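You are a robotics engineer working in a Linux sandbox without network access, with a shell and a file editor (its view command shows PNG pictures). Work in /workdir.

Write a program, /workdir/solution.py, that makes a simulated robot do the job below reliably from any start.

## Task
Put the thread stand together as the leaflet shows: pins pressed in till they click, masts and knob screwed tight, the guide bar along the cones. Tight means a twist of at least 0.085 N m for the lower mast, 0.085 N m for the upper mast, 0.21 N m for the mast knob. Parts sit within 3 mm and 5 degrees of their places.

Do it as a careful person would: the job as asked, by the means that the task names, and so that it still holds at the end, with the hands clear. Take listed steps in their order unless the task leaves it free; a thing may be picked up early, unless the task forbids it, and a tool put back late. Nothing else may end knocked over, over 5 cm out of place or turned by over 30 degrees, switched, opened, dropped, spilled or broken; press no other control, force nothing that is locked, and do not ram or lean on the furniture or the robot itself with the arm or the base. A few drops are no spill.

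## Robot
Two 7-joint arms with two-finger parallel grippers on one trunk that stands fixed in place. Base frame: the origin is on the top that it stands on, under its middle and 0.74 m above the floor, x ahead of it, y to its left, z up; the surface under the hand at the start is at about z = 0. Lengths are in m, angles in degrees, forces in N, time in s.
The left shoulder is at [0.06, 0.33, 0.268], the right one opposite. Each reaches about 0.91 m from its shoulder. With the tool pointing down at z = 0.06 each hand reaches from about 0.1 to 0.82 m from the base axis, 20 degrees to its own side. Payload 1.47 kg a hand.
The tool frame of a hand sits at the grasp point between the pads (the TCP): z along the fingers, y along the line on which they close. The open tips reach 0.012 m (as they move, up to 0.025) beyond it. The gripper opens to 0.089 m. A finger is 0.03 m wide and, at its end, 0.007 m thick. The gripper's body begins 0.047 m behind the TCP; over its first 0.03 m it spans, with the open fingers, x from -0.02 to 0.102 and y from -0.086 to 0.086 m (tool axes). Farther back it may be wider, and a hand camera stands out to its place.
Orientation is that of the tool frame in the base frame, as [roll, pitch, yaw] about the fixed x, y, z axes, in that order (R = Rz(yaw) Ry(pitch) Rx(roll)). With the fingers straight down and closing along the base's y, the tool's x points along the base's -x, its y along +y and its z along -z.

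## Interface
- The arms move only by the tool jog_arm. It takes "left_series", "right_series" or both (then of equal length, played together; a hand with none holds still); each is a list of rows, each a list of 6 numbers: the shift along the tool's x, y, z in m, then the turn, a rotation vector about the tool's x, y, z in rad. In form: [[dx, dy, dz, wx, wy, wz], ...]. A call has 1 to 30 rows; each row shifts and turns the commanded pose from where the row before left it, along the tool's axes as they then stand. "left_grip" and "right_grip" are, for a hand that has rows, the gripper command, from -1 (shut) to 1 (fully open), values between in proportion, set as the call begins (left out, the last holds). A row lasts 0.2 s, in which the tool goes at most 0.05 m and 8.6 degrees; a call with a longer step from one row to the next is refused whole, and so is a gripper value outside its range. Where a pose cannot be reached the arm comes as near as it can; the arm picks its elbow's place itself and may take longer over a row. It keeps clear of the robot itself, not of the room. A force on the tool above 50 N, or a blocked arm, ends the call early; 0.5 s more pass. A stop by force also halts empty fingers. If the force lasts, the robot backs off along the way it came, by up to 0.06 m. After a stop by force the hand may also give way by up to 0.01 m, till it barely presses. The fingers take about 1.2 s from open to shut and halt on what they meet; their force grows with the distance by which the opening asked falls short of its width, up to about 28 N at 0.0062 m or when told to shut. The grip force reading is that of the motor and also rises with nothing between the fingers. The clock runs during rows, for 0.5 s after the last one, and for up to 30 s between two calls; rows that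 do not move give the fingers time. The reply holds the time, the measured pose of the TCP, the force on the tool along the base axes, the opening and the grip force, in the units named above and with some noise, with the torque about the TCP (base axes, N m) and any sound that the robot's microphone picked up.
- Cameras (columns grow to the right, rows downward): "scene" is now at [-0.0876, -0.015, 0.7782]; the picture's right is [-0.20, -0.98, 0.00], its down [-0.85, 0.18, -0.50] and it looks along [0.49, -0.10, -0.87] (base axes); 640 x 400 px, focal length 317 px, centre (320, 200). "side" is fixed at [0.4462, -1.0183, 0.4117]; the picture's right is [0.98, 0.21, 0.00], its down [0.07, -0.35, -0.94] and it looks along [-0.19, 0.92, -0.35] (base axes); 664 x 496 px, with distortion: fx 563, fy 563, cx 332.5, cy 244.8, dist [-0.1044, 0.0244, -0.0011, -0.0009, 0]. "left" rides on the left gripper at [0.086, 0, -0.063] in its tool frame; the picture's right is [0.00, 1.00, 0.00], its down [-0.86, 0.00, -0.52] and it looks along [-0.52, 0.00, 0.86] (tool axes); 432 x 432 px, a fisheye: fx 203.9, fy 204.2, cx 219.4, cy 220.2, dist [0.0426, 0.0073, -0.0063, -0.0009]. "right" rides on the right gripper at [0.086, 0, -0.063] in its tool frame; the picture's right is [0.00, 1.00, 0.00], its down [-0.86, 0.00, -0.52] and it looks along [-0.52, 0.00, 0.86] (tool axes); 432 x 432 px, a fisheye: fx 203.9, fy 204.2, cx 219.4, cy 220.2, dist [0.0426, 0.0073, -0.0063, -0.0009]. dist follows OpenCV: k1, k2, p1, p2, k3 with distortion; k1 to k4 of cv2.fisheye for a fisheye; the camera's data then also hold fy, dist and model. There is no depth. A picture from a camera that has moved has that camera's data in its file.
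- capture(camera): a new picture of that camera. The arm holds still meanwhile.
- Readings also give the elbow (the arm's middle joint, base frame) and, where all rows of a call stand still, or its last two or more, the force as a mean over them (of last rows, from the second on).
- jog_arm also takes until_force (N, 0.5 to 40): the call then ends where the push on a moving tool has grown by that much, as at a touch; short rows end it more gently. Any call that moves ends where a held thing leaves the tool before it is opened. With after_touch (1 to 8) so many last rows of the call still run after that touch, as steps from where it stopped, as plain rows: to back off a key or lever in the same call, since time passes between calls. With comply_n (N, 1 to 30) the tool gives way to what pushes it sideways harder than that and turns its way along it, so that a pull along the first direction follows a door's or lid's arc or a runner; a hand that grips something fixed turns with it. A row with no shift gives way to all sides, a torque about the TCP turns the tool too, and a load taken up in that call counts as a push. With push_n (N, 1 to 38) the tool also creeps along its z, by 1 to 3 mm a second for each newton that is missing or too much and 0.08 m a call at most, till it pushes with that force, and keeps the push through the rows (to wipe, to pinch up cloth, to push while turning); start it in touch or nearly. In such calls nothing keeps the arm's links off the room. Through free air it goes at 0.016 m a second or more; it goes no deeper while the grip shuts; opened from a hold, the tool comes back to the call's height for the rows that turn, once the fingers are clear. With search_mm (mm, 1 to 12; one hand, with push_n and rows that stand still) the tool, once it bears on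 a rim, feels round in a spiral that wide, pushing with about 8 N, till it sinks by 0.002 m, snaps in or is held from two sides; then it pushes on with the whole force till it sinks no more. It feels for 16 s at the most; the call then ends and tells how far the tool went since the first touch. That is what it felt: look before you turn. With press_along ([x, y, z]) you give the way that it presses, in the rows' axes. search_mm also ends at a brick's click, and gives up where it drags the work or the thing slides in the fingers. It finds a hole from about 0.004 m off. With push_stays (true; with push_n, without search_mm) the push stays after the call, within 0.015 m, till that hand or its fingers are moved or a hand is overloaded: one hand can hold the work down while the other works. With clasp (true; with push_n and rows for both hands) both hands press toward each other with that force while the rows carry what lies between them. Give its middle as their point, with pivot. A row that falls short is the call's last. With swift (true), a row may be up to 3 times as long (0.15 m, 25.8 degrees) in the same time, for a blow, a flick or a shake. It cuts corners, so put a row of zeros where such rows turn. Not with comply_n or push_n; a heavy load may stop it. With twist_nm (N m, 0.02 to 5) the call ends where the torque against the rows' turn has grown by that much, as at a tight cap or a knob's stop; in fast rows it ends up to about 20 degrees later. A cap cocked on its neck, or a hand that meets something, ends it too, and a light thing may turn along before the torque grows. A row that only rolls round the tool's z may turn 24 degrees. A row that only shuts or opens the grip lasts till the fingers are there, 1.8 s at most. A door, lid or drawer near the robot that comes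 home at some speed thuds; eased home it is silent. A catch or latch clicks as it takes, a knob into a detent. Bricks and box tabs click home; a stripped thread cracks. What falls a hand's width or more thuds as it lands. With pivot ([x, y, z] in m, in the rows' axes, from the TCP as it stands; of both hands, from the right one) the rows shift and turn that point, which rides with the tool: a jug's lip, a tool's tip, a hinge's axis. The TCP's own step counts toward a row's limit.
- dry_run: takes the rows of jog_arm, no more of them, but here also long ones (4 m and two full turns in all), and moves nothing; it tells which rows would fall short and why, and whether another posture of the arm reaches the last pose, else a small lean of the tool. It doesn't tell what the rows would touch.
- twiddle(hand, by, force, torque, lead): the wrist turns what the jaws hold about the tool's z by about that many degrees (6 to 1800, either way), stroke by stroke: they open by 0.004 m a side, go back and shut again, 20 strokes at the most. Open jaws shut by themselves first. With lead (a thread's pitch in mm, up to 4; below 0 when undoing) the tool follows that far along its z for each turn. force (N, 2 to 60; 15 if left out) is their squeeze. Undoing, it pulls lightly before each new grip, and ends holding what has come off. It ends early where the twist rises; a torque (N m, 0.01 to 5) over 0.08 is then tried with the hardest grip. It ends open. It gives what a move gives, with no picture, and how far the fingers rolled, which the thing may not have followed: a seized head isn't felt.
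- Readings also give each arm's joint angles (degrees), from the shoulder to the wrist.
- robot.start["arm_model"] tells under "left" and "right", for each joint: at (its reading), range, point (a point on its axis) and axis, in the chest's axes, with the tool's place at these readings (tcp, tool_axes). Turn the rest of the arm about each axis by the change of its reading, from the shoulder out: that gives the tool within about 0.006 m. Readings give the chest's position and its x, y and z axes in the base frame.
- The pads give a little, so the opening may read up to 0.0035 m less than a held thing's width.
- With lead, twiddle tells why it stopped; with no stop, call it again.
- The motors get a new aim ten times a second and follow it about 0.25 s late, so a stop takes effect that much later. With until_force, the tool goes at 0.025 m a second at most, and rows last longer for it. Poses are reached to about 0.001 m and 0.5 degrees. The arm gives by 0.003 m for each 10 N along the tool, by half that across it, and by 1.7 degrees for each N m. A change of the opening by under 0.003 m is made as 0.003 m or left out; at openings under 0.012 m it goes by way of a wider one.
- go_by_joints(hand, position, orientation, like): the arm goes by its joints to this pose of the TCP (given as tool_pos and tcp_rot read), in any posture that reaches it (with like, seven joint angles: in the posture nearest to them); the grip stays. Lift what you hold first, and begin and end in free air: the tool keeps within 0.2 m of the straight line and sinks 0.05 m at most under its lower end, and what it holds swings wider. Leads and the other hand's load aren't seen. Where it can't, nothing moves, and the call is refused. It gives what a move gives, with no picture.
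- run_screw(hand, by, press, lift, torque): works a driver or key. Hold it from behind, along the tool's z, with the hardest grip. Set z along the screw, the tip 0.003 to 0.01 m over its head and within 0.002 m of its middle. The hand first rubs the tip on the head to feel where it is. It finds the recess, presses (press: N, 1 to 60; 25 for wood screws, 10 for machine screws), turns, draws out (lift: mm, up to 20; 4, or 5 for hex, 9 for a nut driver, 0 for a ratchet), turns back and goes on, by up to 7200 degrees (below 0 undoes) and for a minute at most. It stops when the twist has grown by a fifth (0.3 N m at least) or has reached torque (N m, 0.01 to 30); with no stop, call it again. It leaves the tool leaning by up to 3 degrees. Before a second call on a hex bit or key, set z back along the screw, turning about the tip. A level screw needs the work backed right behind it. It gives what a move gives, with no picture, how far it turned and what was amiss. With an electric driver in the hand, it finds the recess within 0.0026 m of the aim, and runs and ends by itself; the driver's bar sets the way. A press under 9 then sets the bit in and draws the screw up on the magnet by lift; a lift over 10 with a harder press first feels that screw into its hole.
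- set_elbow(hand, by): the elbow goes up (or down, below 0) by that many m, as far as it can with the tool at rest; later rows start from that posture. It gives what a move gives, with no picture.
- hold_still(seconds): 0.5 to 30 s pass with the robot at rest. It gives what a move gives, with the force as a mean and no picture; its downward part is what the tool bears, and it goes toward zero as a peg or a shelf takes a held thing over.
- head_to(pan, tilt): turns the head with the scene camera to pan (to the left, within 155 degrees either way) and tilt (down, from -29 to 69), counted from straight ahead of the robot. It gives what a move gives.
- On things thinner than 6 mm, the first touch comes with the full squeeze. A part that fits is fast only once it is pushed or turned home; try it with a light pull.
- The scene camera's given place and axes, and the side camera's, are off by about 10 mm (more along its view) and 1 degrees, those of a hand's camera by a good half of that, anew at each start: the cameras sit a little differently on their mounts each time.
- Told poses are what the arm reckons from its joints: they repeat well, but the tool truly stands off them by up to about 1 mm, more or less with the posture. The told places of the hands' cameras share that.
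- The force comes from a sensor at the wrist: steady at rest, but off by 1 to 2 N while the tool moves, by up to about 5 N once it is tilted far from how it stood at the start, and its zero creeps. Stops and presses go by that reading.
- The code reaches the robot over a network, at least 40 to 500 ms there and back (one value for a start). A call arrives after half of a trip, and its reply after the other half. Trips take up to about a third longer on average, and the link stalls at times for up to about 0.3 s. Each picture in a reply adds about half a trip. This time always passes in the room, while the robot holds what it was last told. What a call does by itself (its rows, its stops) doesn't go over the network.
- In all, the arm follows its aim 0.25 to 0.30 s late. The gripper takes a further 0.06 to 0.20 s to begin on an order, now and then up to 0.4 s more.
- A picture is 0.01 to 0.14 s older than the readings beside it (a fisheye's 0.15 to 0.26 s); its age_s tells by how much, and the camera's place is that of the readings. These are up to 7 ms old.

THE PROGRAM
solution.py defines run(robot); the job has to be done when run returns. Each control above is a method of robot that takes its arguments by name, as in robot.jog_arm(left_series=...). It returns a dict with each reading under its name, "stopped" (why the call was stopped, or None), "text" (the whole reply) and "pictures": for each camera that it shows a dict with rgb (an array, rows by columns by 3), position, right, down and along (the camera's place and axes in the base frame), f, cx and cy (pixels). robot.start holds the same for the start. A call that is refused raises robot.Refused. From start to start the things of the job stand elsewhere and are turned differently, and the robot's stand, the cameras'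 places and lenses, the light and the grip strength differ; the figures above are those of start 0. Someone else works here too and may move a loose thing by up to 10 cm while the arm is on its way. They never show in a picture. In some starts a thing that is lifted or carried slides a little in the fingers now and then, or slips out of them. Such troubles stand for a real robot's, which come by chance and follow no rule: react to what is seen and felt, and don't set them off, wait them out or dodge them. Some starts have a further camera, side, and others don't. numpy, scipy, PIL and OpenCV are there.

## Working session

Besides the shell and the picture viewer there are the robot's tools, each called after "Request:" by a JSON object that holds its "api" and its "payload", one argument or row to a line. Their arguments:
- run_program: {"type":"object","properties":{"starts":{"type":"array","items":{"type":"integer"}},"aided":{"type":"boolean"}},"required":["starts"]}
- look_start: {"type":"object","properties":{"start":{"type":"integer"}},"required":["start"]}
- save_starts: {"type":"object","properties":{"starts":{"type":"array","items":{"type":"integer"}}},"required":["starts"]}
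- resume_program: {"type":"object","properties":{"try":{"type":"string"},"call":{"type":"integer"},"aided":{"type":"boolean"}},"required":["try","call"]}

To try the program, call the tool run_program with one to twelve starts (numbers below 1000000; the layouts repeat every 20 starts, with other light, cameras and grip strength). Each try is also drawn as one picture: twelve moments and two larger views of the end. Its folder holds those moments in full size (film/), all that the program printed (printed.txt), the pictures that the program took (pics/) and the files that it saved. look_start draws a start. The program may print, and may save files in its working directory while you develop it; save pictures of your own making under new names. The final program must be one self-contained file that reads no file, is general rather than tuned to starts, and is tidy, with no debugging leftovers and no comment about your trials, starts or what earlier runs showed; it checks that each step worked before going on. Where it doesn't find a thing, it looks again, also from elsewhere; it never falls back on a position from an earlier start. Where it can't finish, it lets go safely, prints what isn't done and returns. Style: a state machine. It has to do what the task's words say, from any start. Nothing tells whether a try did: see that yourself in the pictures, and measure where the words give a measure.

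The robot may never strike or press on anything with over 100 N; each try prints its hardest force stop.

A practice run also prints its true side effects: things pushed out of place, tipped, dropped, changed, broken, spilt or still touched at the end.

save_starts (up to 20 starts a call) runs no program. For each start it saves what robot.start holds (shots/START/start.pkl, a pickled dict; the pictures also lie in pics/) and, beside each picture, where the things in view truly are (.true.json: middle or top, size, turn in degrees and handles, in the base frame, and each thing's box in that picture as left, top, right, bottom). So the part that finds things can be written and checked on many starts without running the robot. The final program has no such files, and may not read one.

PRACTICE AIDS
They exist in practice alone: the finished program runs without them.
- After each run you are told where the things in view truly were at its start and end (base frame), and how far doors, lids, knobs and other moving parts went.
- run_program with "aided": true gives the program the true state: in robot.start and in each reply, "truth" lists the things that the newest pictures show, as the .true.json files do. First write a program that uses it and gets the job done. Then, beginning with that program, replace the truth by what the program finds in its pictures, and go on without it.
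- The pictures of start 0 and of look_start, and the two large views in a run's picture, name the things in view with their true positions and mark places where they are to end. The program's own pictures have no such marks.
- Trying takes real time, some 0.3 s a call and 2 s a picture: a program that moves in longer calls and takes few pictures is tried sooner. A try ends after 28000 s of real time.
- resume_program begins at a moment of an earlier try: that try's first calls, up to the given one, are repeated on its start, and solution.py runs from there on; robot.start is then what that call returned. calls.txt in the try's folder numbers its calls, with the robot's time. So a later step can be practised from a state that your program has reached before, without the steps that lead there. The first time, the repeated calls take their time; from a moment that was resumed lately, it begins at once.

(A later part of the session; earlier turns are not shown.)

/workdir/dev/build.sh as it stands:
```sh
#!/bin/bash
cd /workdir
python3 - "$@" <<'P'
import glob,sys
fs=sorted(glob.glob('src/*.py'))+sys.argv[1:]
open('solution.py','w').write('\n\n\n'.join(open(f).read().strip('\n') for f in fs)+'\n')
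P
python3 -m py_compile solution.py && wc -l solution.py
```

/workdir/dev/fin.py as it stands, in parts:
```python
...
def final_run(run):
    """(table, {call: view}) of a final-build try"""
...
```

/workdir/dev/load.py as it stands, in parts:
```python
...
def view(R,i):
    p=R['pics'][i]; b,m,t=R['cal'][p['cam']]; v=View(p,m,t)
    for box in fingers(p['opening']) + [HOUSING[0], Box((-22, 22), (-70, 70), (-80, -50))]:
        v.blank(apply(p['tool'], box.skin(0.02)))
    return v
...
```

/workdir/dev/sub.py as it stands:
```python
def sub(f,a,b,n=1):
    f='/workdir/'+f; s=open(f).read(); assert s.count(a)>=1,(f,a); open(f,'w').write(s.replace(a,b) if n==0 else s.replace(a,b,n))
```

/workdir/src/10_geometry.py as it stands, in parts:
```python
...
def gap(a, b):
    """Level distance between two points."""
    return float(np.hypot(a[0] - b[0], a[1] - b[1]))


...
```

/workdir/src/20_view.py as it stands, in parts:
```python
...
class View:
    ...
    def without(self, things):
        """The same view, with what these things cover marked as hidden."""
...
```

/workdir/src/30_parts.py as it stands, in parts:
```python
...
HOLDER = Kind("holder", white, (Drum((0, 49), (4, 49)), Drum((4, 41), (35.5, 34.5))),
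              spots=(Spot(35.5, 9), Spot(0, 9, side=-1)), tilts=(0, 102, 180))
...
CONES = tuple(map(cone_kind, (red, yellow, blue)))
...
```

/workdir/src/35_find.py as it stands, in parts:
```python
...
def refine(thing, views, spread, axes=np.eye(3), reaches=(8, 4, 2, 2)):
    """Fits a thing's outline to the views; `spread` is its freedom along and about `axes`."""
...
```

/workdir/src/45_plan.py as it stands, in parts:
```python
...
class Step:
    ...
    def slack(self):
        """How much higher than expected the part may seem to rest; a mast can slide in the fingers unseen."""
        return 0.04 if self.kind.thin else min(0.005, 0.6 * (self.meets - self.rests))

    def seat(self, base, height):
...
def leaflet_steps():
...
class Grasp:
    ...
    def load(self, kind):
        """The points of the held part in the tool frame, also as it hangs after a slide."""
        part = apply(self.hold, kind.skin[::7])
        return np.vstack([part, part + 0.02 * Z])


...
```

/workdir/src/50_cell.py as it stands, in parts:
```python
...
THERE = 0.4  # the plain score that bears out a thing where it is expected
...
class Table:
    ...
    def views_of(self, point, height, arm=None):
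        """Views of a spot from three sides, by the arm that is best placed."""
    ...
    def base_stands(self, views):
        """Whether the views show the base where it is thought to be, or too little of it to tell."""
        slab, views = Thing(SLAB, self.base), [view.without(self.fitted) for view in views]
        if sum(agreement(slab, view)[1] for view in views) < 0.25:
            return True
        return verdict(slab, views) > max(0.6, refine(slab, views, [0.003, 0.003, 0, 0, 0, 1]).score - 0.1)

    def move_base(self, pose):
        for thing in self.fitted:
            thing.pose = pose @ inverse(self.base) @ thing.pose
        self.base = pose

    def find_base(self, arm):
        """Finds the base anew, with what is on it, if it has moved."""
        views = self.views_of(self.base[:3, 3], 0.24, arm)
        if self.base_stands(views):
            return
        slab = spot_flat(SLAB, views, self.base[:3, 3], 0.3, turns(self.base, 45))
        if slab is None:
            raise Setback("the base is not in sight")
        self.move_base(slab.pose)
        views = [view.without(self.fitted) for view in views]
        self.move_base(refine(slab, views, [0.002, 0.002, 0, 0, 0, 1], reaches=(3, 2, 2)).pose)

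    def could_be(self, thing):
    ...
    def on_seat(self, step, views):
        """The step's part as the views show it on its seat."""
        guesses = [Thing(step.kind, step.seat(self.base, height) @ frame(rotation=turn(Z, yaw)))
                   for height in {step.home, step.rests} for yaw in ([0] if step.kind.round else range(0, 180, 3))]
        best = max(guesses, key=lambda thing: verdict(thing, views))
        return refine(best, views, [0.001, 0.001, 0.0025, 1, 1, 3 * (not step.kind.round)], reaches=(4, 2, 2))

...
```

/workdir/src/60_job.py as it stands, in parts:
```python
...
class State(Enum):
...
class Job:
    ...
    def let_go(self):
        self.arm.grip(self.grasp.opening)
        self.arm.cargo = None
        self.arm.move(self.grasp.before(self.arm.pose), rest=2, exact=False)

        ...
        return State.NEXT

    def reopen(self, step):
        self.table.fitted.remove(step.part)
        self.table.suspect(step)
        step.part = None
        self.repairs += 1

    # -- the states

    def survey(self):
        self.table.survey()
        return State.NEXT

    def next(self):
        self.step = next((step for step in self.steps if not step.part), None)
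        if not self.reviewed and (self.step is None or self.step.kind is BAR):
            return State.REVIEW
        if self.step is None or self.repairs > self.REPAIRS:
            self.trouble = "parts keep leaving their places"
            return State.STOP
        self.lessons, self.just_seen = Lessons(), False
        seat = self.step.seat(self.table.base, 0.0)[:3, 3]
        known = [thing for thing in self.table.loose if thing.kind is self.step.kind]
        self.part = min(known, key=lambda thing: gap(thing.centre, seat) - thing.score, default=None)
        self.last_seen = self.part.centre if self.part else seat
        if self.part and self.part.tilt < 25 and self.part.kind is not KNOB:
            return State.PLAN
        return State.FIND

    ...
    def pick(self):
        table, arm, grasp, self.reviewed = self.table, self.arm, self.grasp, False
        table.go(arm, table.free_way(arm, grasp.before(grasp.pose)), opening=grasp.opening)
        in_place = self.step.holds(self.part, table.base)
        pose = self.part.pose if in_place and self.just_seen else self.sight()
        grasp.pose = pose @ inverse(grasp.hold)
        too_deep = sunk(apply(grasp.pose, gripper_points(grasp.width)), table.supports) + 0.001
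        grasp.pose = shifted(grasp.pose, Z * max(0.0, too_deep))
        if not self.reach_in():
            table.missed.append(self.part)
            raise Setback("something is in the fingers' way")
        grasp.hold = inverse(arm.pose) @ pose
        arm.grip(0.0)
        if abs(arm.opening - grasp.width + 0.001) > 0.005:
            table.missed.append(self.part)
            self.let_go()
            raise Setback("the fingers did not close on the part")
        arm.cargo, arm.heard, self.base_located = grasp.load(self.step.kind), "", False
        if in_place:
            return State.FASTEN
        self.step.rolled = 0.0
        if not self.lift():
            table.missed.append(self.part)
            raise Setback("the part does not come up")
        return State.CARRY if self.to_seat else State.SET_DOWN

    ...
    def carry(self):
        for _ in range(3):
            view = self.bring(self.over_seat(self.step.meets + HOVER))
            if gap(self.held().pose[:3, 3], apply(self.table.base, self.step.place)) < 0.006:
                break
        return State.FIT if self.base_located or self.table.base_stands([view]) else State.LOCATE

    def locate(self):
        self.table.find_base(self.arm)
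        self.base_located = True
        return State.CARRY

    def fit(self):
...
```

```bash
cd /workdir; cp bak/solution_046_untested.py solution.py; grep -v "cone pin\|0.269, -0.02\|0.29, -0.189\|0.492, -0.157" runs/048_start222/printed.txt | cut -c1-260
```

```text
['stopped', 'text', 'clock', 'left_tool_pos', 'left_tcp_rot', 'left_force', 'left_moment', 'left_grip_width', 'left_finger_force', 'left_joint angles', 'left_elbow', 'right_tool_pos', 'right_tcp_rot', 'right_force', 'right_moment', 'right_grip_width', 'right_f
hover tool [ 0.2779 -0.1122  0.2093] z [-0.143  0.871 -0.469] F [-0.1 -0.5 -0.3] M [-0.05, -0.01, -0.01] w 0.0428
    {'name': 'cone holder', 'centre': [0.279, -0.105, 0.041], 'size': [0.049, 0.049, 0.035], 'yaw': -108.0, 'tilt': 0, 'foot_top_z': [0.023, 0.058]}
    {'name': 'quilting thread cone', 'centre': [0.277, -0.104, 0.177], 'size': [0.056, 0.056, 0.1], 'yaw': 122.0, 'tilt': 1, 'foot_top_z': [0.126, 0.227]}
F at stop [ 0.5 -0.4  0.2]
stuck tool [ 0.2795 -0.1129  0.1088] z [-0.145  0.871 -0.469] F [ 0.5 -0.7  0.3] M [0.0, -0.05, -0.01] w 0.0428
    {'name': 'cone holder', 'centre': [0.279, -0.105, 0.04], 'size': [0.049, 0.049, 0.035], 'yaw': -104.0, 'tilt': 0, 'foot_top_z': [0.023, 0.058]}
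    {'name': 'quilting thread cone', 'centre': [0.278, -0.105, 0.076], 'size': [0.056, 0.056, 0.1], 'yaw': 122.0, 'tilt': 0, 'foot_top_z': [0.026, 0.126]}
released tool [ 0.2783 -0.113   0.1087] z [-0.143  0.871 -0.469] F [-0.2 -0.5  0.5] M [-0.01, -0.02, -0.02] w 0.0628
    {'name': 'cone holder', 'centre': [0.279, -0.105, 0.041], 'size': [0.049, 0.049, 0.035], 'yaw': -104.0, 'tilt': 0, 'foot_top_z': [0.023, 0.058]}
    {'name': 'quilting thread cone', 'centre': [0.278, -0.105, 0.076], 'size': [0.056, 0.056, 0.1], 'yaw': 122.0, 'tilt': 0, 'foot_top_z': [0.026, 0.126]}
```

```bash
cd /workdir; cat > /tmp/ed.py <<'E'
exec(open('dev/sub.py').read())
sub('src/45_plan.py','''        """How much higher than expected the part may seem to rest; a mast can slide in the fingers unseen."""
        return 0.04 if self.kind.thin else min(0.005, 0.6 * (self.meets - self.rests))
''','''        """How much higher than expected the part may seem to rest; masts and cones can slide in the fingers unseen."""
        return 0.04 if self.kind.thin else 0.02 if self.kind in CONES else min(0.005, 0.6 * (self.meets - self.rests))
''')
sub('src/50_cell.py','''        """Finds the base anew, with what is on it, if it has moved."""
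        views = self.views_of(self.base[:3, 3], 0.24, arm)
        if self.base_stands(views):
            return
''','''        """Finds the base anew, with what is on it, if it has moved; returns the views."""
        views = self.views_of(self.base[:3, 3], 0.24, arm)
        if self.base_stands(views):
            return views
''')
sub('src/50_cell.py','''        views = [view.without(self.fitted) for view in views]
        self.move_base(refine(slab, views, [0.002, 0.002, 0, 0, 0, 1], reaches=(3, 2, 2)).pose)
''','''        bare = [view.without(self.fitted) for view in views]
        self.move_base(refine(slab, bare, [0.002, 0.002, 0, 0, 0, 1], reaches=(3, 2, 2)).pose)
        return views
''')
sub('src/60_job.py','''    # -- the states

''','''    def due(self):
        return next((step for step in self.steps if not step.part), None)

    def holder_in_doubt(self):
        """The step of the holder on which the cone at hand has stuck, for it may have come off with the cone."""
        if self.step.kind in CONES and self.lessons.fumbled:
            return next(step for step in self.steps if step.kind is HOLDER and gap(step.place, self.step.place) == 0)
        return None

    # -- the states

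''')
sub('src/60_job.py','''        self.step = next((step for step in self.steps if not step.part), None)
''','''        self.step = self.due()
''')
sub('src/60_job.py','''        self.let_go()
        return State.FIND

    def carry''','''        self.let_go()
        return State.FIND if self.step is self.due() else State.NEXT

    def carry''')
sub('src/60_job.py','''        return State.FIT if self.base_located or self.table.base_stands([view]) else State.LOCATE
''','''        ready = self.base_located or not self.holder_in_doubt() and self.table.base_stands([view])
        return State.FIT if ready else State.LOCATE
''')
sub('src/60_job.py','''        self.table.find_base(self.arm)
        self.base_located = True
        return State.CARRY
''','''        views, holder = self.table.find_base(self.arm), self.holder_in_doubt()
        if holder and holder.part and views and self.table.on_seat(holder, views).score < THERE - 0.05:
            self.reopen(holder)
        if self.step is not self.due():
            self.place, self.to_seat = self.grasp.pose, False
            return State.SET_DOWN
        self.base_located = True
        return State.CARRY
''')
E
python3 /tmp/ed.py; dev/build.sh; awk 'length>120' src/*; cat dev/fin.py; grep -n "^def gap\|^def flat\|^HOLES\|^STUD" -A2 src/*.py; for d in runs/04[57]_start*; do echo $d $(stat -c %y $d/calls.txt | cut -c12-19) $(ls -tr --time-style=+%T -l $d/pics | sed -n '2p;$p' | awk '{print $6}') $(tail -1 $d/calls.txt); done
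```

```text
2158 solution.py
exec(open('/workdir/dev/load.py').read())
from PIL import Image
def final_run(run):
    """(table, {call: view}) of a final-build try"""
    f=sorted(glob.glob(f'/workdir/runs/{run}/pics/*.png'),key=lambda p:int(p.split('/')[-1].split('_')[0]))
    f=[p for p in f if not p.split('/')[-1].startswith('000_')]
    C=[int(l.split()[0]) for l in open(f'/workdir/runs/{run}/calls.txt') if l.split()[3]=='capture']
    n=int(run.split('start')[1]); T=truths(n); b=[t for t in T if t['name']=='thread stand base'][0]
    base=frame(flat(np.array(b['centre'])),turn(Z,b['yaw']+180))
    cam=frame([.086,0,-.063],Rotation.from_matrix(np.column_stack([[0,1,0],[-.855,0,-.518],[-.518,0,.855]])).as_matrix())
    V={}
    for c,p in zip(C,f):
        d=json.load(open(p[:-3]+'json')); d['rgb']=np.array(Image.open(p).convert('RGB')); v=View(d); v.cam=p.split('_')[-1][:-4]
        if v.cam=='scene': continue
        v.tool=v.told@inverse(cam)
        for box in fingers(OPEN)+[HOUSING[0],Box((-22,22),(-70,70),(-80,-50))]: v.blank(apply(v.tool,box.skin(0.02)))
        V[c]=v
    for side in ('right','left'):
        mine=[v for v in V.values() if v.cam==side]
        B,m,share=calibrate(mine[:4],base); t=colour_cast(mine[:4],B)
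        for v in mine: v.correct(m,t)
    class R: start=pickle.load(open(f'/workdir/shots/{n%20}/start.pkl','rb'))
    tb=Table(R); tb.base=B
    views=list(V.values())[:18]; tb.first_views=views
    for side,board in ((1,PIN_BOARD),(-1,CONE_BOARD)):
        centre=apply(B,(0.3*side,-0.03,0)); nearest=sorted(views,key=lambda v:gap(v.eye,centre))[:7]
        tb.boards+=filter(None,[spot_flat(board,nearest,centre,0.25,turns(B,10))])
    tb.leaflet=Thing(UNSEEN,frame([5,5,0]))
    return tb,V,T
src/10_geometry.py:23:def flat(v):
src/10_geometry.py-24-    return np.array([v[0], v[1], 0.0])
src/10_geometry.py-25-
--
src/10_geometry.py:27:def gap(a, b):
src/10_geometry.py-28-    """Level distance between two points."""
src/10_geometry.py-29-    return float(np.hypot(a[0] - b[0], a[1] - b[1]))
--
src/25_base.py:6:HOLES = np.array([[x, 0.035, BASE_TOP] for x in (0.085, 0.0, -0.085)])
src/25_base.py:7:STUD = np.array([0.0, -0.045, BASE_TOP])
src/25_base.py-8-RING = np.array([-0.082, -0.040, BASE_TOP])
src/25_base.py-9-BORE = Drum((0, 8.5))
runs/045_start200 00:00:00 00:00:00 00:00:00 463 1332.1 s jog_arm
runs/045_start203 00:00:00 00:00:00 00:00:00 442 1270.7 s jog_arm
runs/045_start205 00:00:00 00:00:00 00:00:00 401 1244.1 s jog_arm
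runs/045_start208 00:00:00 00:00:00 00:00:00 674 1513.5 s jog_arm
runs/045_start210 00:00:00 00:00:00 00:00:00 15 24.2 s capture
runs/045_start217 00:00:00 00:00:00 00:00:00 416 1155.4 s jog_arm
runs/045_start218 00:00:00 00:00:00 00:00:00 396 1194.5 s jog_arm
runs/045_start219 00:00:00 00:00:00 00:00:00 391 1135.1 s jog_arm
runs/047_start221 00:00:00 00:00:00 00:00:00 450 1355.3 s jog_arm
runs/047_start222 00:00:00 00:00:00 00:00:00 404 1169.0 s jog_arm
runs/047_start224 00:00:00 00:00:00 00:00:00 433 1204.0 s jog_arm
runs/047_start226 00:00:00 00:00:00 00:00:00 1478 1341.3 s jog_arm
runs/047_start227 00:00:00 00:00:00 00:00:00 373 1073.8 s jog_arm
runs/047_start229 00:00:00 00:00:00 00:00:00 418 1268.3 s jog_arm
runs/047_start230 00:00:00 00:00:00 00:00:00 375 1121.6 s jog_arm
runs/047_start231 00:00:00 00:00:00 00:00:00 360 1039.0 s jog_arm
```

```bash
cd /workdir; cat > /tmp/t.py <<'E'
import sys
exec(open('dev/fin.py').read())
run,calls=sys.argv[1],[int(a) for a in sys.argv[2:]]
tb,V,T=final_run(run)
for s in leaflet_steps()[3:6]:
    print(run,s.name,round(tb.on_seat(s,[V[c] for c in calls]).score,2),[round(tb.on_seat(s,[V[c]]).score,2) for c in calls])
class R:
    start=pickle.load(open('/workdir/shots/2/start.pkl','rb'))
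j=Job(R)
for i in (0,3,8,9,10):
    j.step=j.steps[i]; j.lessons.fumbled=[]; a=j.holder_in_doubt(); j.lessons.fumbled=[1]; b=j.holder_in_doubt(); print(j.step.name,a,b and b.name,j.step.slack,j.due().name)
E
(timeout 100 python3 /tmp/t.py 047_start222 258 261 264 > /tmp/a.txt 2>&1 & timeout 100 python3 /tmp/t.py 047_start224 229 232 235 > /tmp/b.txt 2>&1; wait); cat /tmp/a.txt; head -3 /tmp/b.txt
```

```text
047_start222 left holder 0.16 [0.28, 0.08, 0.09]
047_start222 middle holder 0.07 [0.09, 0.15, 0.02]
047_start222 right holder 0.72 [0.97, 0.93, 0.37]
left pin None None 0.04 left pin
left holder None None 0.005 left pin
red cone None left holder 0.02 left pin
yellow cone None middle holder 0.02 left pin
blue cone None right holder 0.02 left pin
047_start224 left holder 0.93 [1.04, 0.83, 0.92]
047_start224 middle holder 0.82 [0.81, 0.71, 0.94]
047_start224 right holder 0.74 [0.94, 0.94, 0.41]
```

```bash
cd /workdir; cp solution.py bak/solution_049.py
```

```text
(no output)
```

Request:
{"api": "run_program", "payload": {
  "starts": [232,233,234,235,236,242,244,248]
}}

```text
start 232: the program ran to its end; ended at 1322 s after 416 calls; force stops 0; side effects: none; picture: runs/049_start232/film.png
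truly, at the start (base frame, m): thread stand base middle [0.285, -0.159, 0.017], turned -93.0 degrees; cone holder middle [0.11, 0.233, 0.018], turned -75.0 degrees; quilting thread cone middle [0.463, -0.46, 0.05], turned 109.0 degrees; cone holder middle [0.334, 0.186, 0.026], turned 170.0 degrees; quilting thread cone middle [0.371, -0.654, 0.022], turned 7.0 degrees; cone holder middle [0.307, 0.014, 0.026], turned 172.0 degrees; quilting thread cone middle [0.416, -0.369, 0.058], turned 177.0 degrees; stand pincushion middle [0.444, 0.014, 0.023], turned -48.0 degrees; guide bar middle [0.217, -0.445, 0.022], turned -93.0 degrees; cone pin middle [0.397, 0.171, 0.053], turned -93.0 degrees; cone pin middle [0.394, 0.106, 0.053], turned -93.0 degrees; cone pin middle [0.391, 0.041, 0.053], turned -93.0 degrees; lower mast middle [0.291, -0.364, 0.067], turned -93.0 degrees; upper mast middle [0.282, -0.534, 0.06], turned -93.0 degrees; mast knob middle [0.277, -0.609, 0.011], turned 118.0 degrees; thread stand leaflet middle [0.595, -0.165, 0.133], turned -93.0 degrees
truly, at the end (base frame, m): thread stand base middle [0.285, -0.159, 0.017], turned -93.0 degrees; cone holder middle [0.246, -0.243, 0.041], turned 22.0 degrees; quilting thread cone middle [0.255, -0.072, 0.076], turned -180.0 degrees; cone holder middle [0.25, -0.157, 0.041], turned 162.0 degrees; quilting thread cone middle [0.25, -0.157, 0.076], turned -153.0 degrees; cone holder middle [0.254, -0.073, 0.041], turned 150.0 degrees; quilting thread cone middle [0.245, -0.243, 0.076], turned -156.0 degrees; stand pincushion middle [0.32, -0.243, 0.039], turned -48.0 degrees; guide bar middle [0.33, -0.161, 0.209], turned 87.0 degrees; cone pin middle [0.245, -0.242, 0.051], turned -142.0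 degrees; cone pin middle [0.25, -0.157, 0.051], turned -124.0 degrees; cone pin middle [0.254, -0.072, 0.051], turned -114.0 degrees; lower mast middle [0.33, -0.161, 0.079], turned -47.0 degrees; upper mast middle [0.33, -0.161, 0.172], turned -21.0 degrees; mast knob middle [0.33, -0.161, 0.224], turned -176.0 degrees; cone board middle [0.305, -0.45, 0.011], turned -93.0 degrees
Setback with the left holder: the part does not go on
Setback with the pincushion: the part is not where it was
The thread stand is together.

start 233: the program ran to its end; ended at 1400 s after 511 calls; force stops 0; side effects: none; picture: runs/049_start233/film.png
truly, at the start (base frame, m): thread stand base middle [0.266, -0.101, 0.017], turned -89.0 degrees; cone holder middle [0.168, 0.33, 0.018], turned -56.0 degrees; quilting thread cone middle [0.511, -0.421, 0.022], turned -100.0 degrees; cone holder middle [0.226, 0.169, 0.026], turned -89.0 degrees; quilting thread cone middle [0.491, -0.525, 0.022], turned -125.0 degrees; cone holder middle [0.215, 0.093, 0.026], turned -89.0 degrees; quilting thread cone middle [0.4, -0.275, 0.058], turned 88.0 degrees; stand pincushion middle [0.304, 0.097, 0.027], turned 84.0 degrees; guide bar middle [0.218, -0.392, 0.022], turned -89.0 degrees; cone pin middle [0.355, 0.236, 0.053], turned -89.0 degrees; cone pin middle [0.356, 0.171, 0.053], turned -89.0 degrees; cone pin middle [0.357, 0.106, 0.053], turned -89.0 degrees; lower mast middle [0.286, -0.305, 0.067], turned -89.0 degrees; upper mast middle [0.289, -0.475, 0.06], turned -89.0 degrees; mast knob middle [0.224, -0.555, 0.011], turned 165.0 degrees; pin board middle [0.286, 0.17, 0.011], turned -89.0 degrees
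truly, at the end (base frame, m): thread stand base middle [0.266, -0.101, 0.017], turned -89.0 degrees; cone holder middle [0.233, -0.187, 0.041], turned -47.0 degrees; quilting thread cone middle [0.229, -0.016, 0.076], turned 121.0 degrees; cone holder middle [0.231, -0.102, 0.041], turned -114.0 degrees; quilting thread cone middle [0.23, -0.102, 0.076], turned 79.0 degrees; cone holder middle [0.229, -0.016, 0.041], turned -104.0 degrees; quilting thread cone middle [0.234, -0.186, 0.076], turned 114.0 degrees; stand pincushion middle [0.307, -0.183, 0.039], turned 57.0 degrees; guide bar middle [0.31, -0.1, 0.209], turned 91.0 degrees; cone pin middle [0.232, -0.186, 0.051], turned -145.0 degrees; cone pin middle [0.231, -0.101, 0.051], turned -131.0 degrees; cone pin middle [0.229, -0.016, 0.051], turned -118.0 degrees; lower mast middle [0.311, -0.1, 0.079], turned -72.0 degrees; upper mast middle [0.311, -0.1, 0.172], turned -12.0 degrees; mast knob middle [0.311, -0.1, 0.224], turned 94.0 degrees; cone board middle [0.306, -0.39, 0.011], turned -89.0 degrees
Setback with the right holder: the part is not where it was
Setback with the right holder: stopped in row 7 (left hand): the held thing left the tool; the commanded pose is now the measured one
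Setback with the knob: stopped in row 16 (right hand): the held thing left the tool; the commanded pose is now the measured one
Setback with the knob: the right arm fell short
The thread stand is together.

start 234: the program ran to its end; ended at 852 s after 387 calls; force stops 0; side effects: none; picture: runs/049_start234/film.png
truly, at the start (base frame, m): thread stand base middle [0.306, -0.076, 0.017], turned -77.0 degrees; cone holder middle [0.125, 0.248, 0.022], turned -178.0 degrees; quilting thread cone middle [0.565, -0.309, 0.05], turned 107.0 degrees; cone holder middle [0.211, 0.179, 0.026], turned -77.0 degrees; quilting thread cone middle [0.605, -0.484, 0.022], turned 68.0 degrees; cone holder middle [0.217, 0.103, 0.026], turned -77.0 degrees; quilting thread cone middle [0.462, -0.243, 0.058], turned -77.0 degrees; stand pincushion middle [0.285, 0.206, 0.027], turned -78.0 degrees; guide bar middle [0.319, -0.371, 0.022], turned -77.0 degrees; cone pin middle [0.324, 0.272, 0.053], turned -77.0 degrees; cone pin middle [0.338, 0.208, 0.053], turned -77.0 degrees; cone pin middle [0.353, 0.145, 0.053], turned -77.0 degrees; lower mast middle [0.369, -0.272, 0.067], turned -77.0 degrees; upper mast middle [0.407, -0.438, 0.06], turned -77.0 degrees; mast knob middle [0.394, -0.393, 0.019], turned -63.0 degrees; thread stand leaflet middle [0.58, 0.057, 0.133], turned -78.0 degrees
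truly, at the end (base frame, m): thread stand base middle [0.306, -0.076, 0.017], turned -77.0 degrees; cone holder middle [0.29, -0.167, 0.041], turned -89.0 degrees; quilting thread cone middle [0.253, -0.002, 0.076], turned 163.0 degrees; cone holder middle [0.273, -0.084, 0.041], turned -79.0 degrees; quilting thread cone middle [0.461, -0.278, 0.03], turned 127.0 degrees; cone holder middle [0.253, -0.002, 0.041], turned -74.0 degrees; quilting thread cone middle [0.468, -0.22, 0.058], turned -58.0 degrees; stand pincushion middle [0.363, -0.148, 0.039], turned -112.0 degrees; guide bar middle [0.319, -0.37, 0.022], turned -77.0 degrees; cone pin middle [0.291, -0.167, 0.051], turned -123.0 degrees; cone pin middle [0.272, -0.084, 0.051], turned -114.0 degrees; cone pin middle [0.253, -0.001, 0.051], turned -110.0 degrees; lower mast middle [0.35, -0.066, 0.079], turned -62.0 degrees; upper mast middle [0.407, -0.438, 0.06], turned -77.0 degrees; mast knob middle [0.394, -0.393, 0.019], turned -63.0 degrees; cone board middle [0.405, -0.351, 0.011], turned -77.0 degrees
Setback with the left holder: something is in the fingers' way
Setback with the yellow cone: stopped in row 15 (right hand): the held thing left the tool; the commanded pose is now the measured one
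Setback with the yellow cone: there is no way to take the yellow cone
Setback with the yellow cone: there is no way to take the yellow cone
Setback with the yellow cone: there is no way to take the yellow cone
Setback with the yellow cone: there is no way to take the yellow cone
Setback with the yellow cone: there is no way to take the yellow cone
Setback with the yellow cone: there is no way to take the yellow cone
Setback with the yellow cone: there is no way to take the yellow cone
Setback with the yellow cone: there is no way to take the yellow cone
Setback with the yellow cone: there is no way to take the yellow cone
Not done: yellow cone, blue cone, upper mast, guide bar, knob (there is no way to take the yellow cone)

start 235: the program ran to its end; ended at 1070 s after 371 calls; force stops 0; side effects: none; picture: runs/049_start235/film.png
truly, at the start (base frame, m): thread stand base middle [0.29, -0.187, 0.017], turned -81.0 degrees; cone holder middle [0.159, 0.228, 0.018], turned 83.0 degrees; quilting thread cone middle [0.45, -0.455, 0.058], turned -81.0 degrees; cone holder middle [0.245, 0.149, 0.026], turned -83.0 degrees; quilting thread cone middle [0.489, -0.654, 0.022], turned 1.0 degrees; cone holder middle [0.295, 0.03, 0.026], turned -61.0 degrees; quilting thread cone middle [0.435, -0.364, 0.058], turned -81.0 degrees; stand pincushion middle [0.387, 0.165, 0.023], turned -120.0 degrees; guide bar middle [0.284, -0.482, 0.022], turned -81.0 degrees; cone pin middle [0.33, 0.159, 0.053], turned -81.0 degrees; cone pin middle [0.341, 0.095, 0.053], turned -81.0 degrees; cone pin middle [0.351, 0.031, 0.053], turned -81.0 degrees; lower mast middle [0.34, -0.387, 0.067], turned -81.0 degrees; upper mast middle [0.367, -0.554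, 0.06], turned -81.0 degrees; mast knob middle [0.332, -0.465, 0.019], turned -148.0 degrees; cone board middle [0.371, -0.468, 0.011], turned -81.0 degrees
truly, at the end (base frame, m): thread stand base middle [0.29, -0.187, 0.017], turned -81.0 degrees; cone holder middle [0.27, -0.277, 0.041], turned 137.0 degrees; quilting thread cone middle [0.241, -0.11, 0.077], turned -16.0 degrees; cone holder middle [0.256, -0.193, 0.041], turned -104.0 degrees; quilting thread cone middle [0.257, -0.193, 0.077], turned -96.0 degrees; cone holder middle [0.242, -0.108, 0.041], turned -61.0 degrees; quilting thread cone middle [0.27, -0.277, 0.077], turned -57.0 degrees; stand pincushion middle [0.343, -0.261, 0.039], turned 173.0 degrees; guide bar middle [0.335, -0.18, 0.209], turned 99.0 degrees; cone pin middle [0.269, -0.276, 0.051], turned -130.0 degrees; cone pin middle [0.256, -0.193, 0.051], turned -102.0 degrees; cone pin middle [0.242, -0.109, 0.051], turned -86.0 degrees; lower mast middle [0.335, -0.18, 0.079], turned -41.0 degrees; upper mast middle [0.335, -0.18, 0.172], turned -17.0 degrees; mast knob middle [0.335, -0.18, 0.224], turned -106.0 degrees; cone board middle [0.371, -0.467, 0.011], turned -81.0 degrees
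The thread stand is together.

start 236: the program ran to its end; ended at 853 s after 373 calls; force stops 0; side effects: none; picture: runs/049_start236/film.png
truly, at the start (base frame, m): thread stand base middle [0.259, 0.134, 0.017], turned -103.0 degrees; cone holder middle [0.18, 0.467, 0.018], turned 179.0 degrees; quilting thread cone middle [0.34, -0.162, 0.058], turned -168.0 degrees; cone holder middle [0.284, 0.405, 0.026], turned -103.0 degrees; quilting thread cone middle [0.299, -0.291, 0.058], turned -71.0 degrees; cone holder middle [0.256, 0.334, 0.026], turned -103.0 degrees; quilting thread cone middle [0.35, -0.069, 0.058], turned 6.0 degrees; stand pincushion middle [0.344, 0.374, 0.027], turned -147.0 degrees; guide bar middle [0.144, -0.138, 0.022], turned -103.0 degrees; cone pin middle [0.425, 0.44, 0.053], turned -103.0 degrees; cone pin middle [0.41, 0.377, 0.053], turned -103.0 degrees; cone pin middle [0.396, 0.313, 0.053], turned -103.0 degrees; lower mast middle [0.231, -0.07, 0.067], turned -103.0 degrees; upper mast middle [0.193, -0.236, 0.06], turned -103.0 degrees; mast knob middle [0.204, -0.188, 0.019], turned -163.0 degrees; thread stand leaflet middle [0.552, 0.064, 0.133], turned -105.0 degrees
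truly, at the end (base frame, m): thread stand base middle [0.259, 0.134, 0.017], turned -103.0 degrees; cone holder middle [0.18, 0.467, 0.018], turned 179.0 degrees; quilting thread cone middle [0.34, -0.162, 0.058], turned -168.0 degrees; cone holder middle [0.284, 0.405, 0.026], turned -103.0 degrees; quilting thread cone middle [0.299, -0.291, 0.058], turned -71.0 degrees; cone holder middle [0.256, 0.334, 0.026], turned -103.0 degrees; quilting thread cone middle [0.35, -0.069, 0.058], turned 6.0 degrees; stand pincushion middle [0.344, 0.374, 0.027], turned -147.0 degrees; guide bar middle [0.144, -0.138, 0.022], turned -103.0 degrees; cone pin middle [0.425, 0.44, 0.053], turned -103.0 degrees; cone pin middle [0.41, 0.377, 0.053], turned -103.0 degrees; cone pin middle [0.396, 0.313, 0.053], turned -102.0 degrees; lower mast middle [0.231, -0.07, 0.067], turned -103.0 degrees; upper mast middle [0.193, -0.236, 0.06], turned -103.0 degrees; mast knob middle [0.204, -0.188, 0.019], turned -163.0 degrees; pin board middle [0.342, 0.392, 0.011], turned -103.0 degrees
Setback with the left pin: something is in the fingers' way
Setback with the left pin: something is in the fingers' way
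Setback with the left pin: the part is not where it was
Not done: left pin, middle pin, right pin, left holder, middle holder, right holder, pincushion, lower mast, red cone, yellow cone, blue cone, upper mast, guide bar, knob (no pin is to be seen)

start 242: the program ran to its end; ended at 1035 s after 370 calls; force stops 0; side effects: none; picture: runs/049_start242/film.png
truly, at the start (base frame, m): thread stand base middle [0.314, -0.101, 0.017], turned -83.0 degrees; cone holder middle [0.103, 0.239, 0.018], turned 77.0 degrees; quilting thread cone middle [0.494, -0.362, 0.058], turned 35.0 degrees; cone holder middle [0.254, 0.177, 0.026], turned -82.0 degrees; quilting thread cone middle [0.494, -0.492, 0.058], turned -40.0 degrees; cone holder middle [0.253, 0.101, 0.026], turned -82.0 degrees; quilting thread cone middle [0.492, -0.157, 0.022], turned -8.0 degrees; stand pincushion middle [0.346, 0.09, 0.027], turned -20.0 degrees; guide bar middle [0.296, -0.395, 0.022], turned -83.0 degrees; cone pin middle [0.373, 0.26, 0.053], turned -82.0 degrees; cone pin middle [0.382, 0.195, 0.053], turned -82.0 degrees; cone pin middle [0.392, 0.131, 0.053], turned -82.0 degrees; lower mast middle [0.356, -0.302, 0.067], turned -83.0 degrees; upper mast middle [0.376, -0.471, 0.06], turned -83.0 degrees; mast knob middle [0.38, -0.514, 0.019], turned -83.0 degrees; pin board middle [0.313, 0.185, 0.011], turned -82.0 degrees
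truly, at the end (base frame, m): thread stand base middle [0.314, -0.101, 0.017], turned -83.0 degrees; cone holder middle [0.289, -0.189, 0.041], turned 172.0 degrees; quilting thread cone middle [0.268, -0.021, 0.076], turned 100.0 degrees; cone holder middle [0.269, -0.021, 0.041], turned -105.0 degrees; quilting thread cone middle [0.279, -0.106, 0.076], turned 26.0 degrees; cone holder middle [0.279, -0.105, 0.041], turned -90.0 degrees; quilting thread cone middle [0.29, -0.189, 0.077], turned -8.0 degrees; stand pincushion middle [0.363, -0.178, 0.039], turned -40.0 degrees; guide bar middle [0.359, -0.095, 0.209], turned 97.0 degrees; cone pin middle [0.279, -0.105, 0.051], turned -135.0 degrees; cone pin middle [0.29, -0.189, 0.051], turned -120.0 degrees; cone pin middle [0.269, -0.02, 0.051], turned -105.0 degrees; lower mast middle [0.359, -0.095, 0.079], turned -44.0 degrees; upper mast middle [0.359, -0.095, 0.172], turned -19.0 degrees; mast knob middle [0.359, -0.095, 0.224], turned -39.0 degrees; cone board middle [0.384, -0.384, 0.011], turned -83.0 degrees
The thread stand is together.

start 244: the program ran to its end; ended at 1131 s after 406 calls; force stops 0; side effects: none; picture: runs/049_start244/film.png
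truly, at the start (base frame, m): thread stand base middle [0.257, -0.081, 0.017], turned -86.0 degrees; cone holder middle [0.197, 0.315, 0.022], turned 12.0 degrees; quilting thread cone middle [0.507, -0.361, 0.022], turned -100.0 degrees; cone holder middle [0.222, 0.189, 0.026], turned -80.0 degrees; quilting thread cone middle [0.368, -0.473, 0.058], turned -48.0 degrees; cone holder middle [0.224, 0.113, 0.026], turned -80.0 degrees; quilting thread cone middle [0.341, -0.37, 0.058], turned -45.0 degrees; stand pincushion middle [0.286, 0.181, 0.027], turned 91.0 degrees; guide bar middle [0.223, -0.374, 0.022], turned -86.0 degrees; cone pin middle [0.338, 0.276, 0.053], turned -80.0 degrees; cone pin middle [0.35, 0.212, 0.053], turned -80.0 degrees; cone pin middle [0.362, 0.148, 0.053], turned -80.0 degrees; lower mast middle [0.287, -0.284, 0.067], turned -86.0 degrees; upper mast middle [0.298, -0.454, 0.06], turned -86.0 degrees; mast knob middle [0.301, -0.514, 0.014], turned -148.0 degrees; cone board middle [0.311, -0.368, 0.011], turned -86.0 degrees
truly, at the end (base frame, m): thread stand base middle [0.255, -0.075, 0.017], turned -86.0 degrees; cone holder middle [0.225, -0.163, 0.041], turned 4.0 degrees; quilting thread cone middle [0.215, 0.007, 0.076], turned 123.0 degrees; cone holder middle [0.214, 0.007, 0.041], turned -91.0 degrees; quilting thread cone middle [0.221, -0.077, 0.076], turned 29.0 degrees; cone holder middle [0.22, -0.077, 0.041], turned -104.0 degrees; quilting thread cone middle [0.226, -0.163, 0.076], turned 4.0 degrees; stand pincushion middle [0.301, -0.155, 0.039], turned 67.0 degrees; guide bar middle [0.3, -0.072, 0.209], turned 94.0 degrees; cone pin middle [0.225, -0.162, 0.051], turned -107.0 degrees; cone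 pin middle [0.22, -0.077, 0.051], turned -118.0 degrees; cone pin middle [0.214, 0.007, 0.051], turned -109.0 degrees; lower mast middle [0.3, -0.072, 0.079], turned -50.0 degrees; upper mast middle [0.3, -0.072, 0.172], turned -8.0 degrees; mast knob middle [0.3, -0.072, 0.224], turned 18.0 degrees; cone board middle [0.311, -0.368, 0.011], turned -86.0 degrees
The thread stand is together.

start 248: the program ran to its end; ended at 1809 s after 799 calls; force stops 1, the hardest at 50 N; side effects: none; picture: runs/049_start248/film.png
truly, at the start (base frame, m): thread stand base middle [0.279, -0.146, 0.017], turned -56.0 degrees; cone holder middle [-0.076, 0.08, 0.018], turned 149.0 degrees; quilting thread cone middle [0.641, -0.251, 0.022], turned -66.0 degrees; cone holder middle [0.098, 0.057, 0.026], turned -56.0 degrees; quilting thread cone middle [0.649, -0.489, 0.022], turned 25.0 degrees; cone holder middle [0.131, -0.012, 0.026], turned -56.0 degrees; quilting thread cone middle [0.486, -0.245, 0.058], turned -56.0 degrees; stand pincushion middle [0.18, 0.034, 0.027], turned -97.0 degrees; guide bar middle [0.399, -0.416, 0.022], turned -56.0 degrees; cone pin middle [0.169, 0.184, 0.053], turned -56.0 degrees; cone pin middle [0.206, 0.13, 0.053], turned -56.0 degrees; cone pin middle [0.242, 0.077, 0.053], turned -56.0 degrees; lower mast middle [0.409, -0.306, 0.067], turned -56.0 degrees; upper mast middle [0.505, -0.446, 0.06], turned -56.0 degrees; mast knob middle [0.455, -0.377, 0.019], turned -56.0 degrees; thread stand leaflet middle [0.499, 0.031, 0.133], turned -59.0 degrees
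truly, at the end (base frame, m): thread stand base middle [0.279, -0.146, 0.017], turned -56.0 degrees; cone holder middle [0.298, -0.237, 0.041], turned -56.0 degrees; quilting thread cone middle [0.204, -0.096, 0.076], turned 52.0 degrees; cone holder middle [0.25, -0.167, 0.041], turned -28.0 degrees; quilting thread cone middle [0.251, -0.167, 0.076], turned -104.0 degrees; cone holder middle [0.203, -0.096, 0.041], turned -46.0 degrees; quilting thread cone middle [0.298, -0.236, 0.076], turned -41.0 degrees; stand pincushion middle [0.359, -0.192, 0.039], turned -96.0 degrees; guide bar middle [0.317, -0.12, 0.209], turned -56.0 degrees; cone pin middle [0.298, -0.236, 0.051], turned 6.0 degrees; cone pin middle [0.25, -0.166, 0.051], turned -65.0 degrees; cone pin middle [0.203, -0.096, 0.051], turned -67.0 degrees; lower mast middle [0.316, -0.121, 0.079], turned -24.0 degrees; upper mast middle [0.316, -0.121, 0.172], turned 4.0 degrees; mast knob middle [0.316, -0.121, 0.224], turned -32.0 degrees
Setback with the right pin: there is no way to take the pin
Setback with the right pin: stopped in row 5 (left hand): the force on the tool passed its limit at 50 N (the readings are from after the stop); the commanded pose is now the measured one
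Setback with the pincushion: the part is not in its place
The thread stand is together.
```

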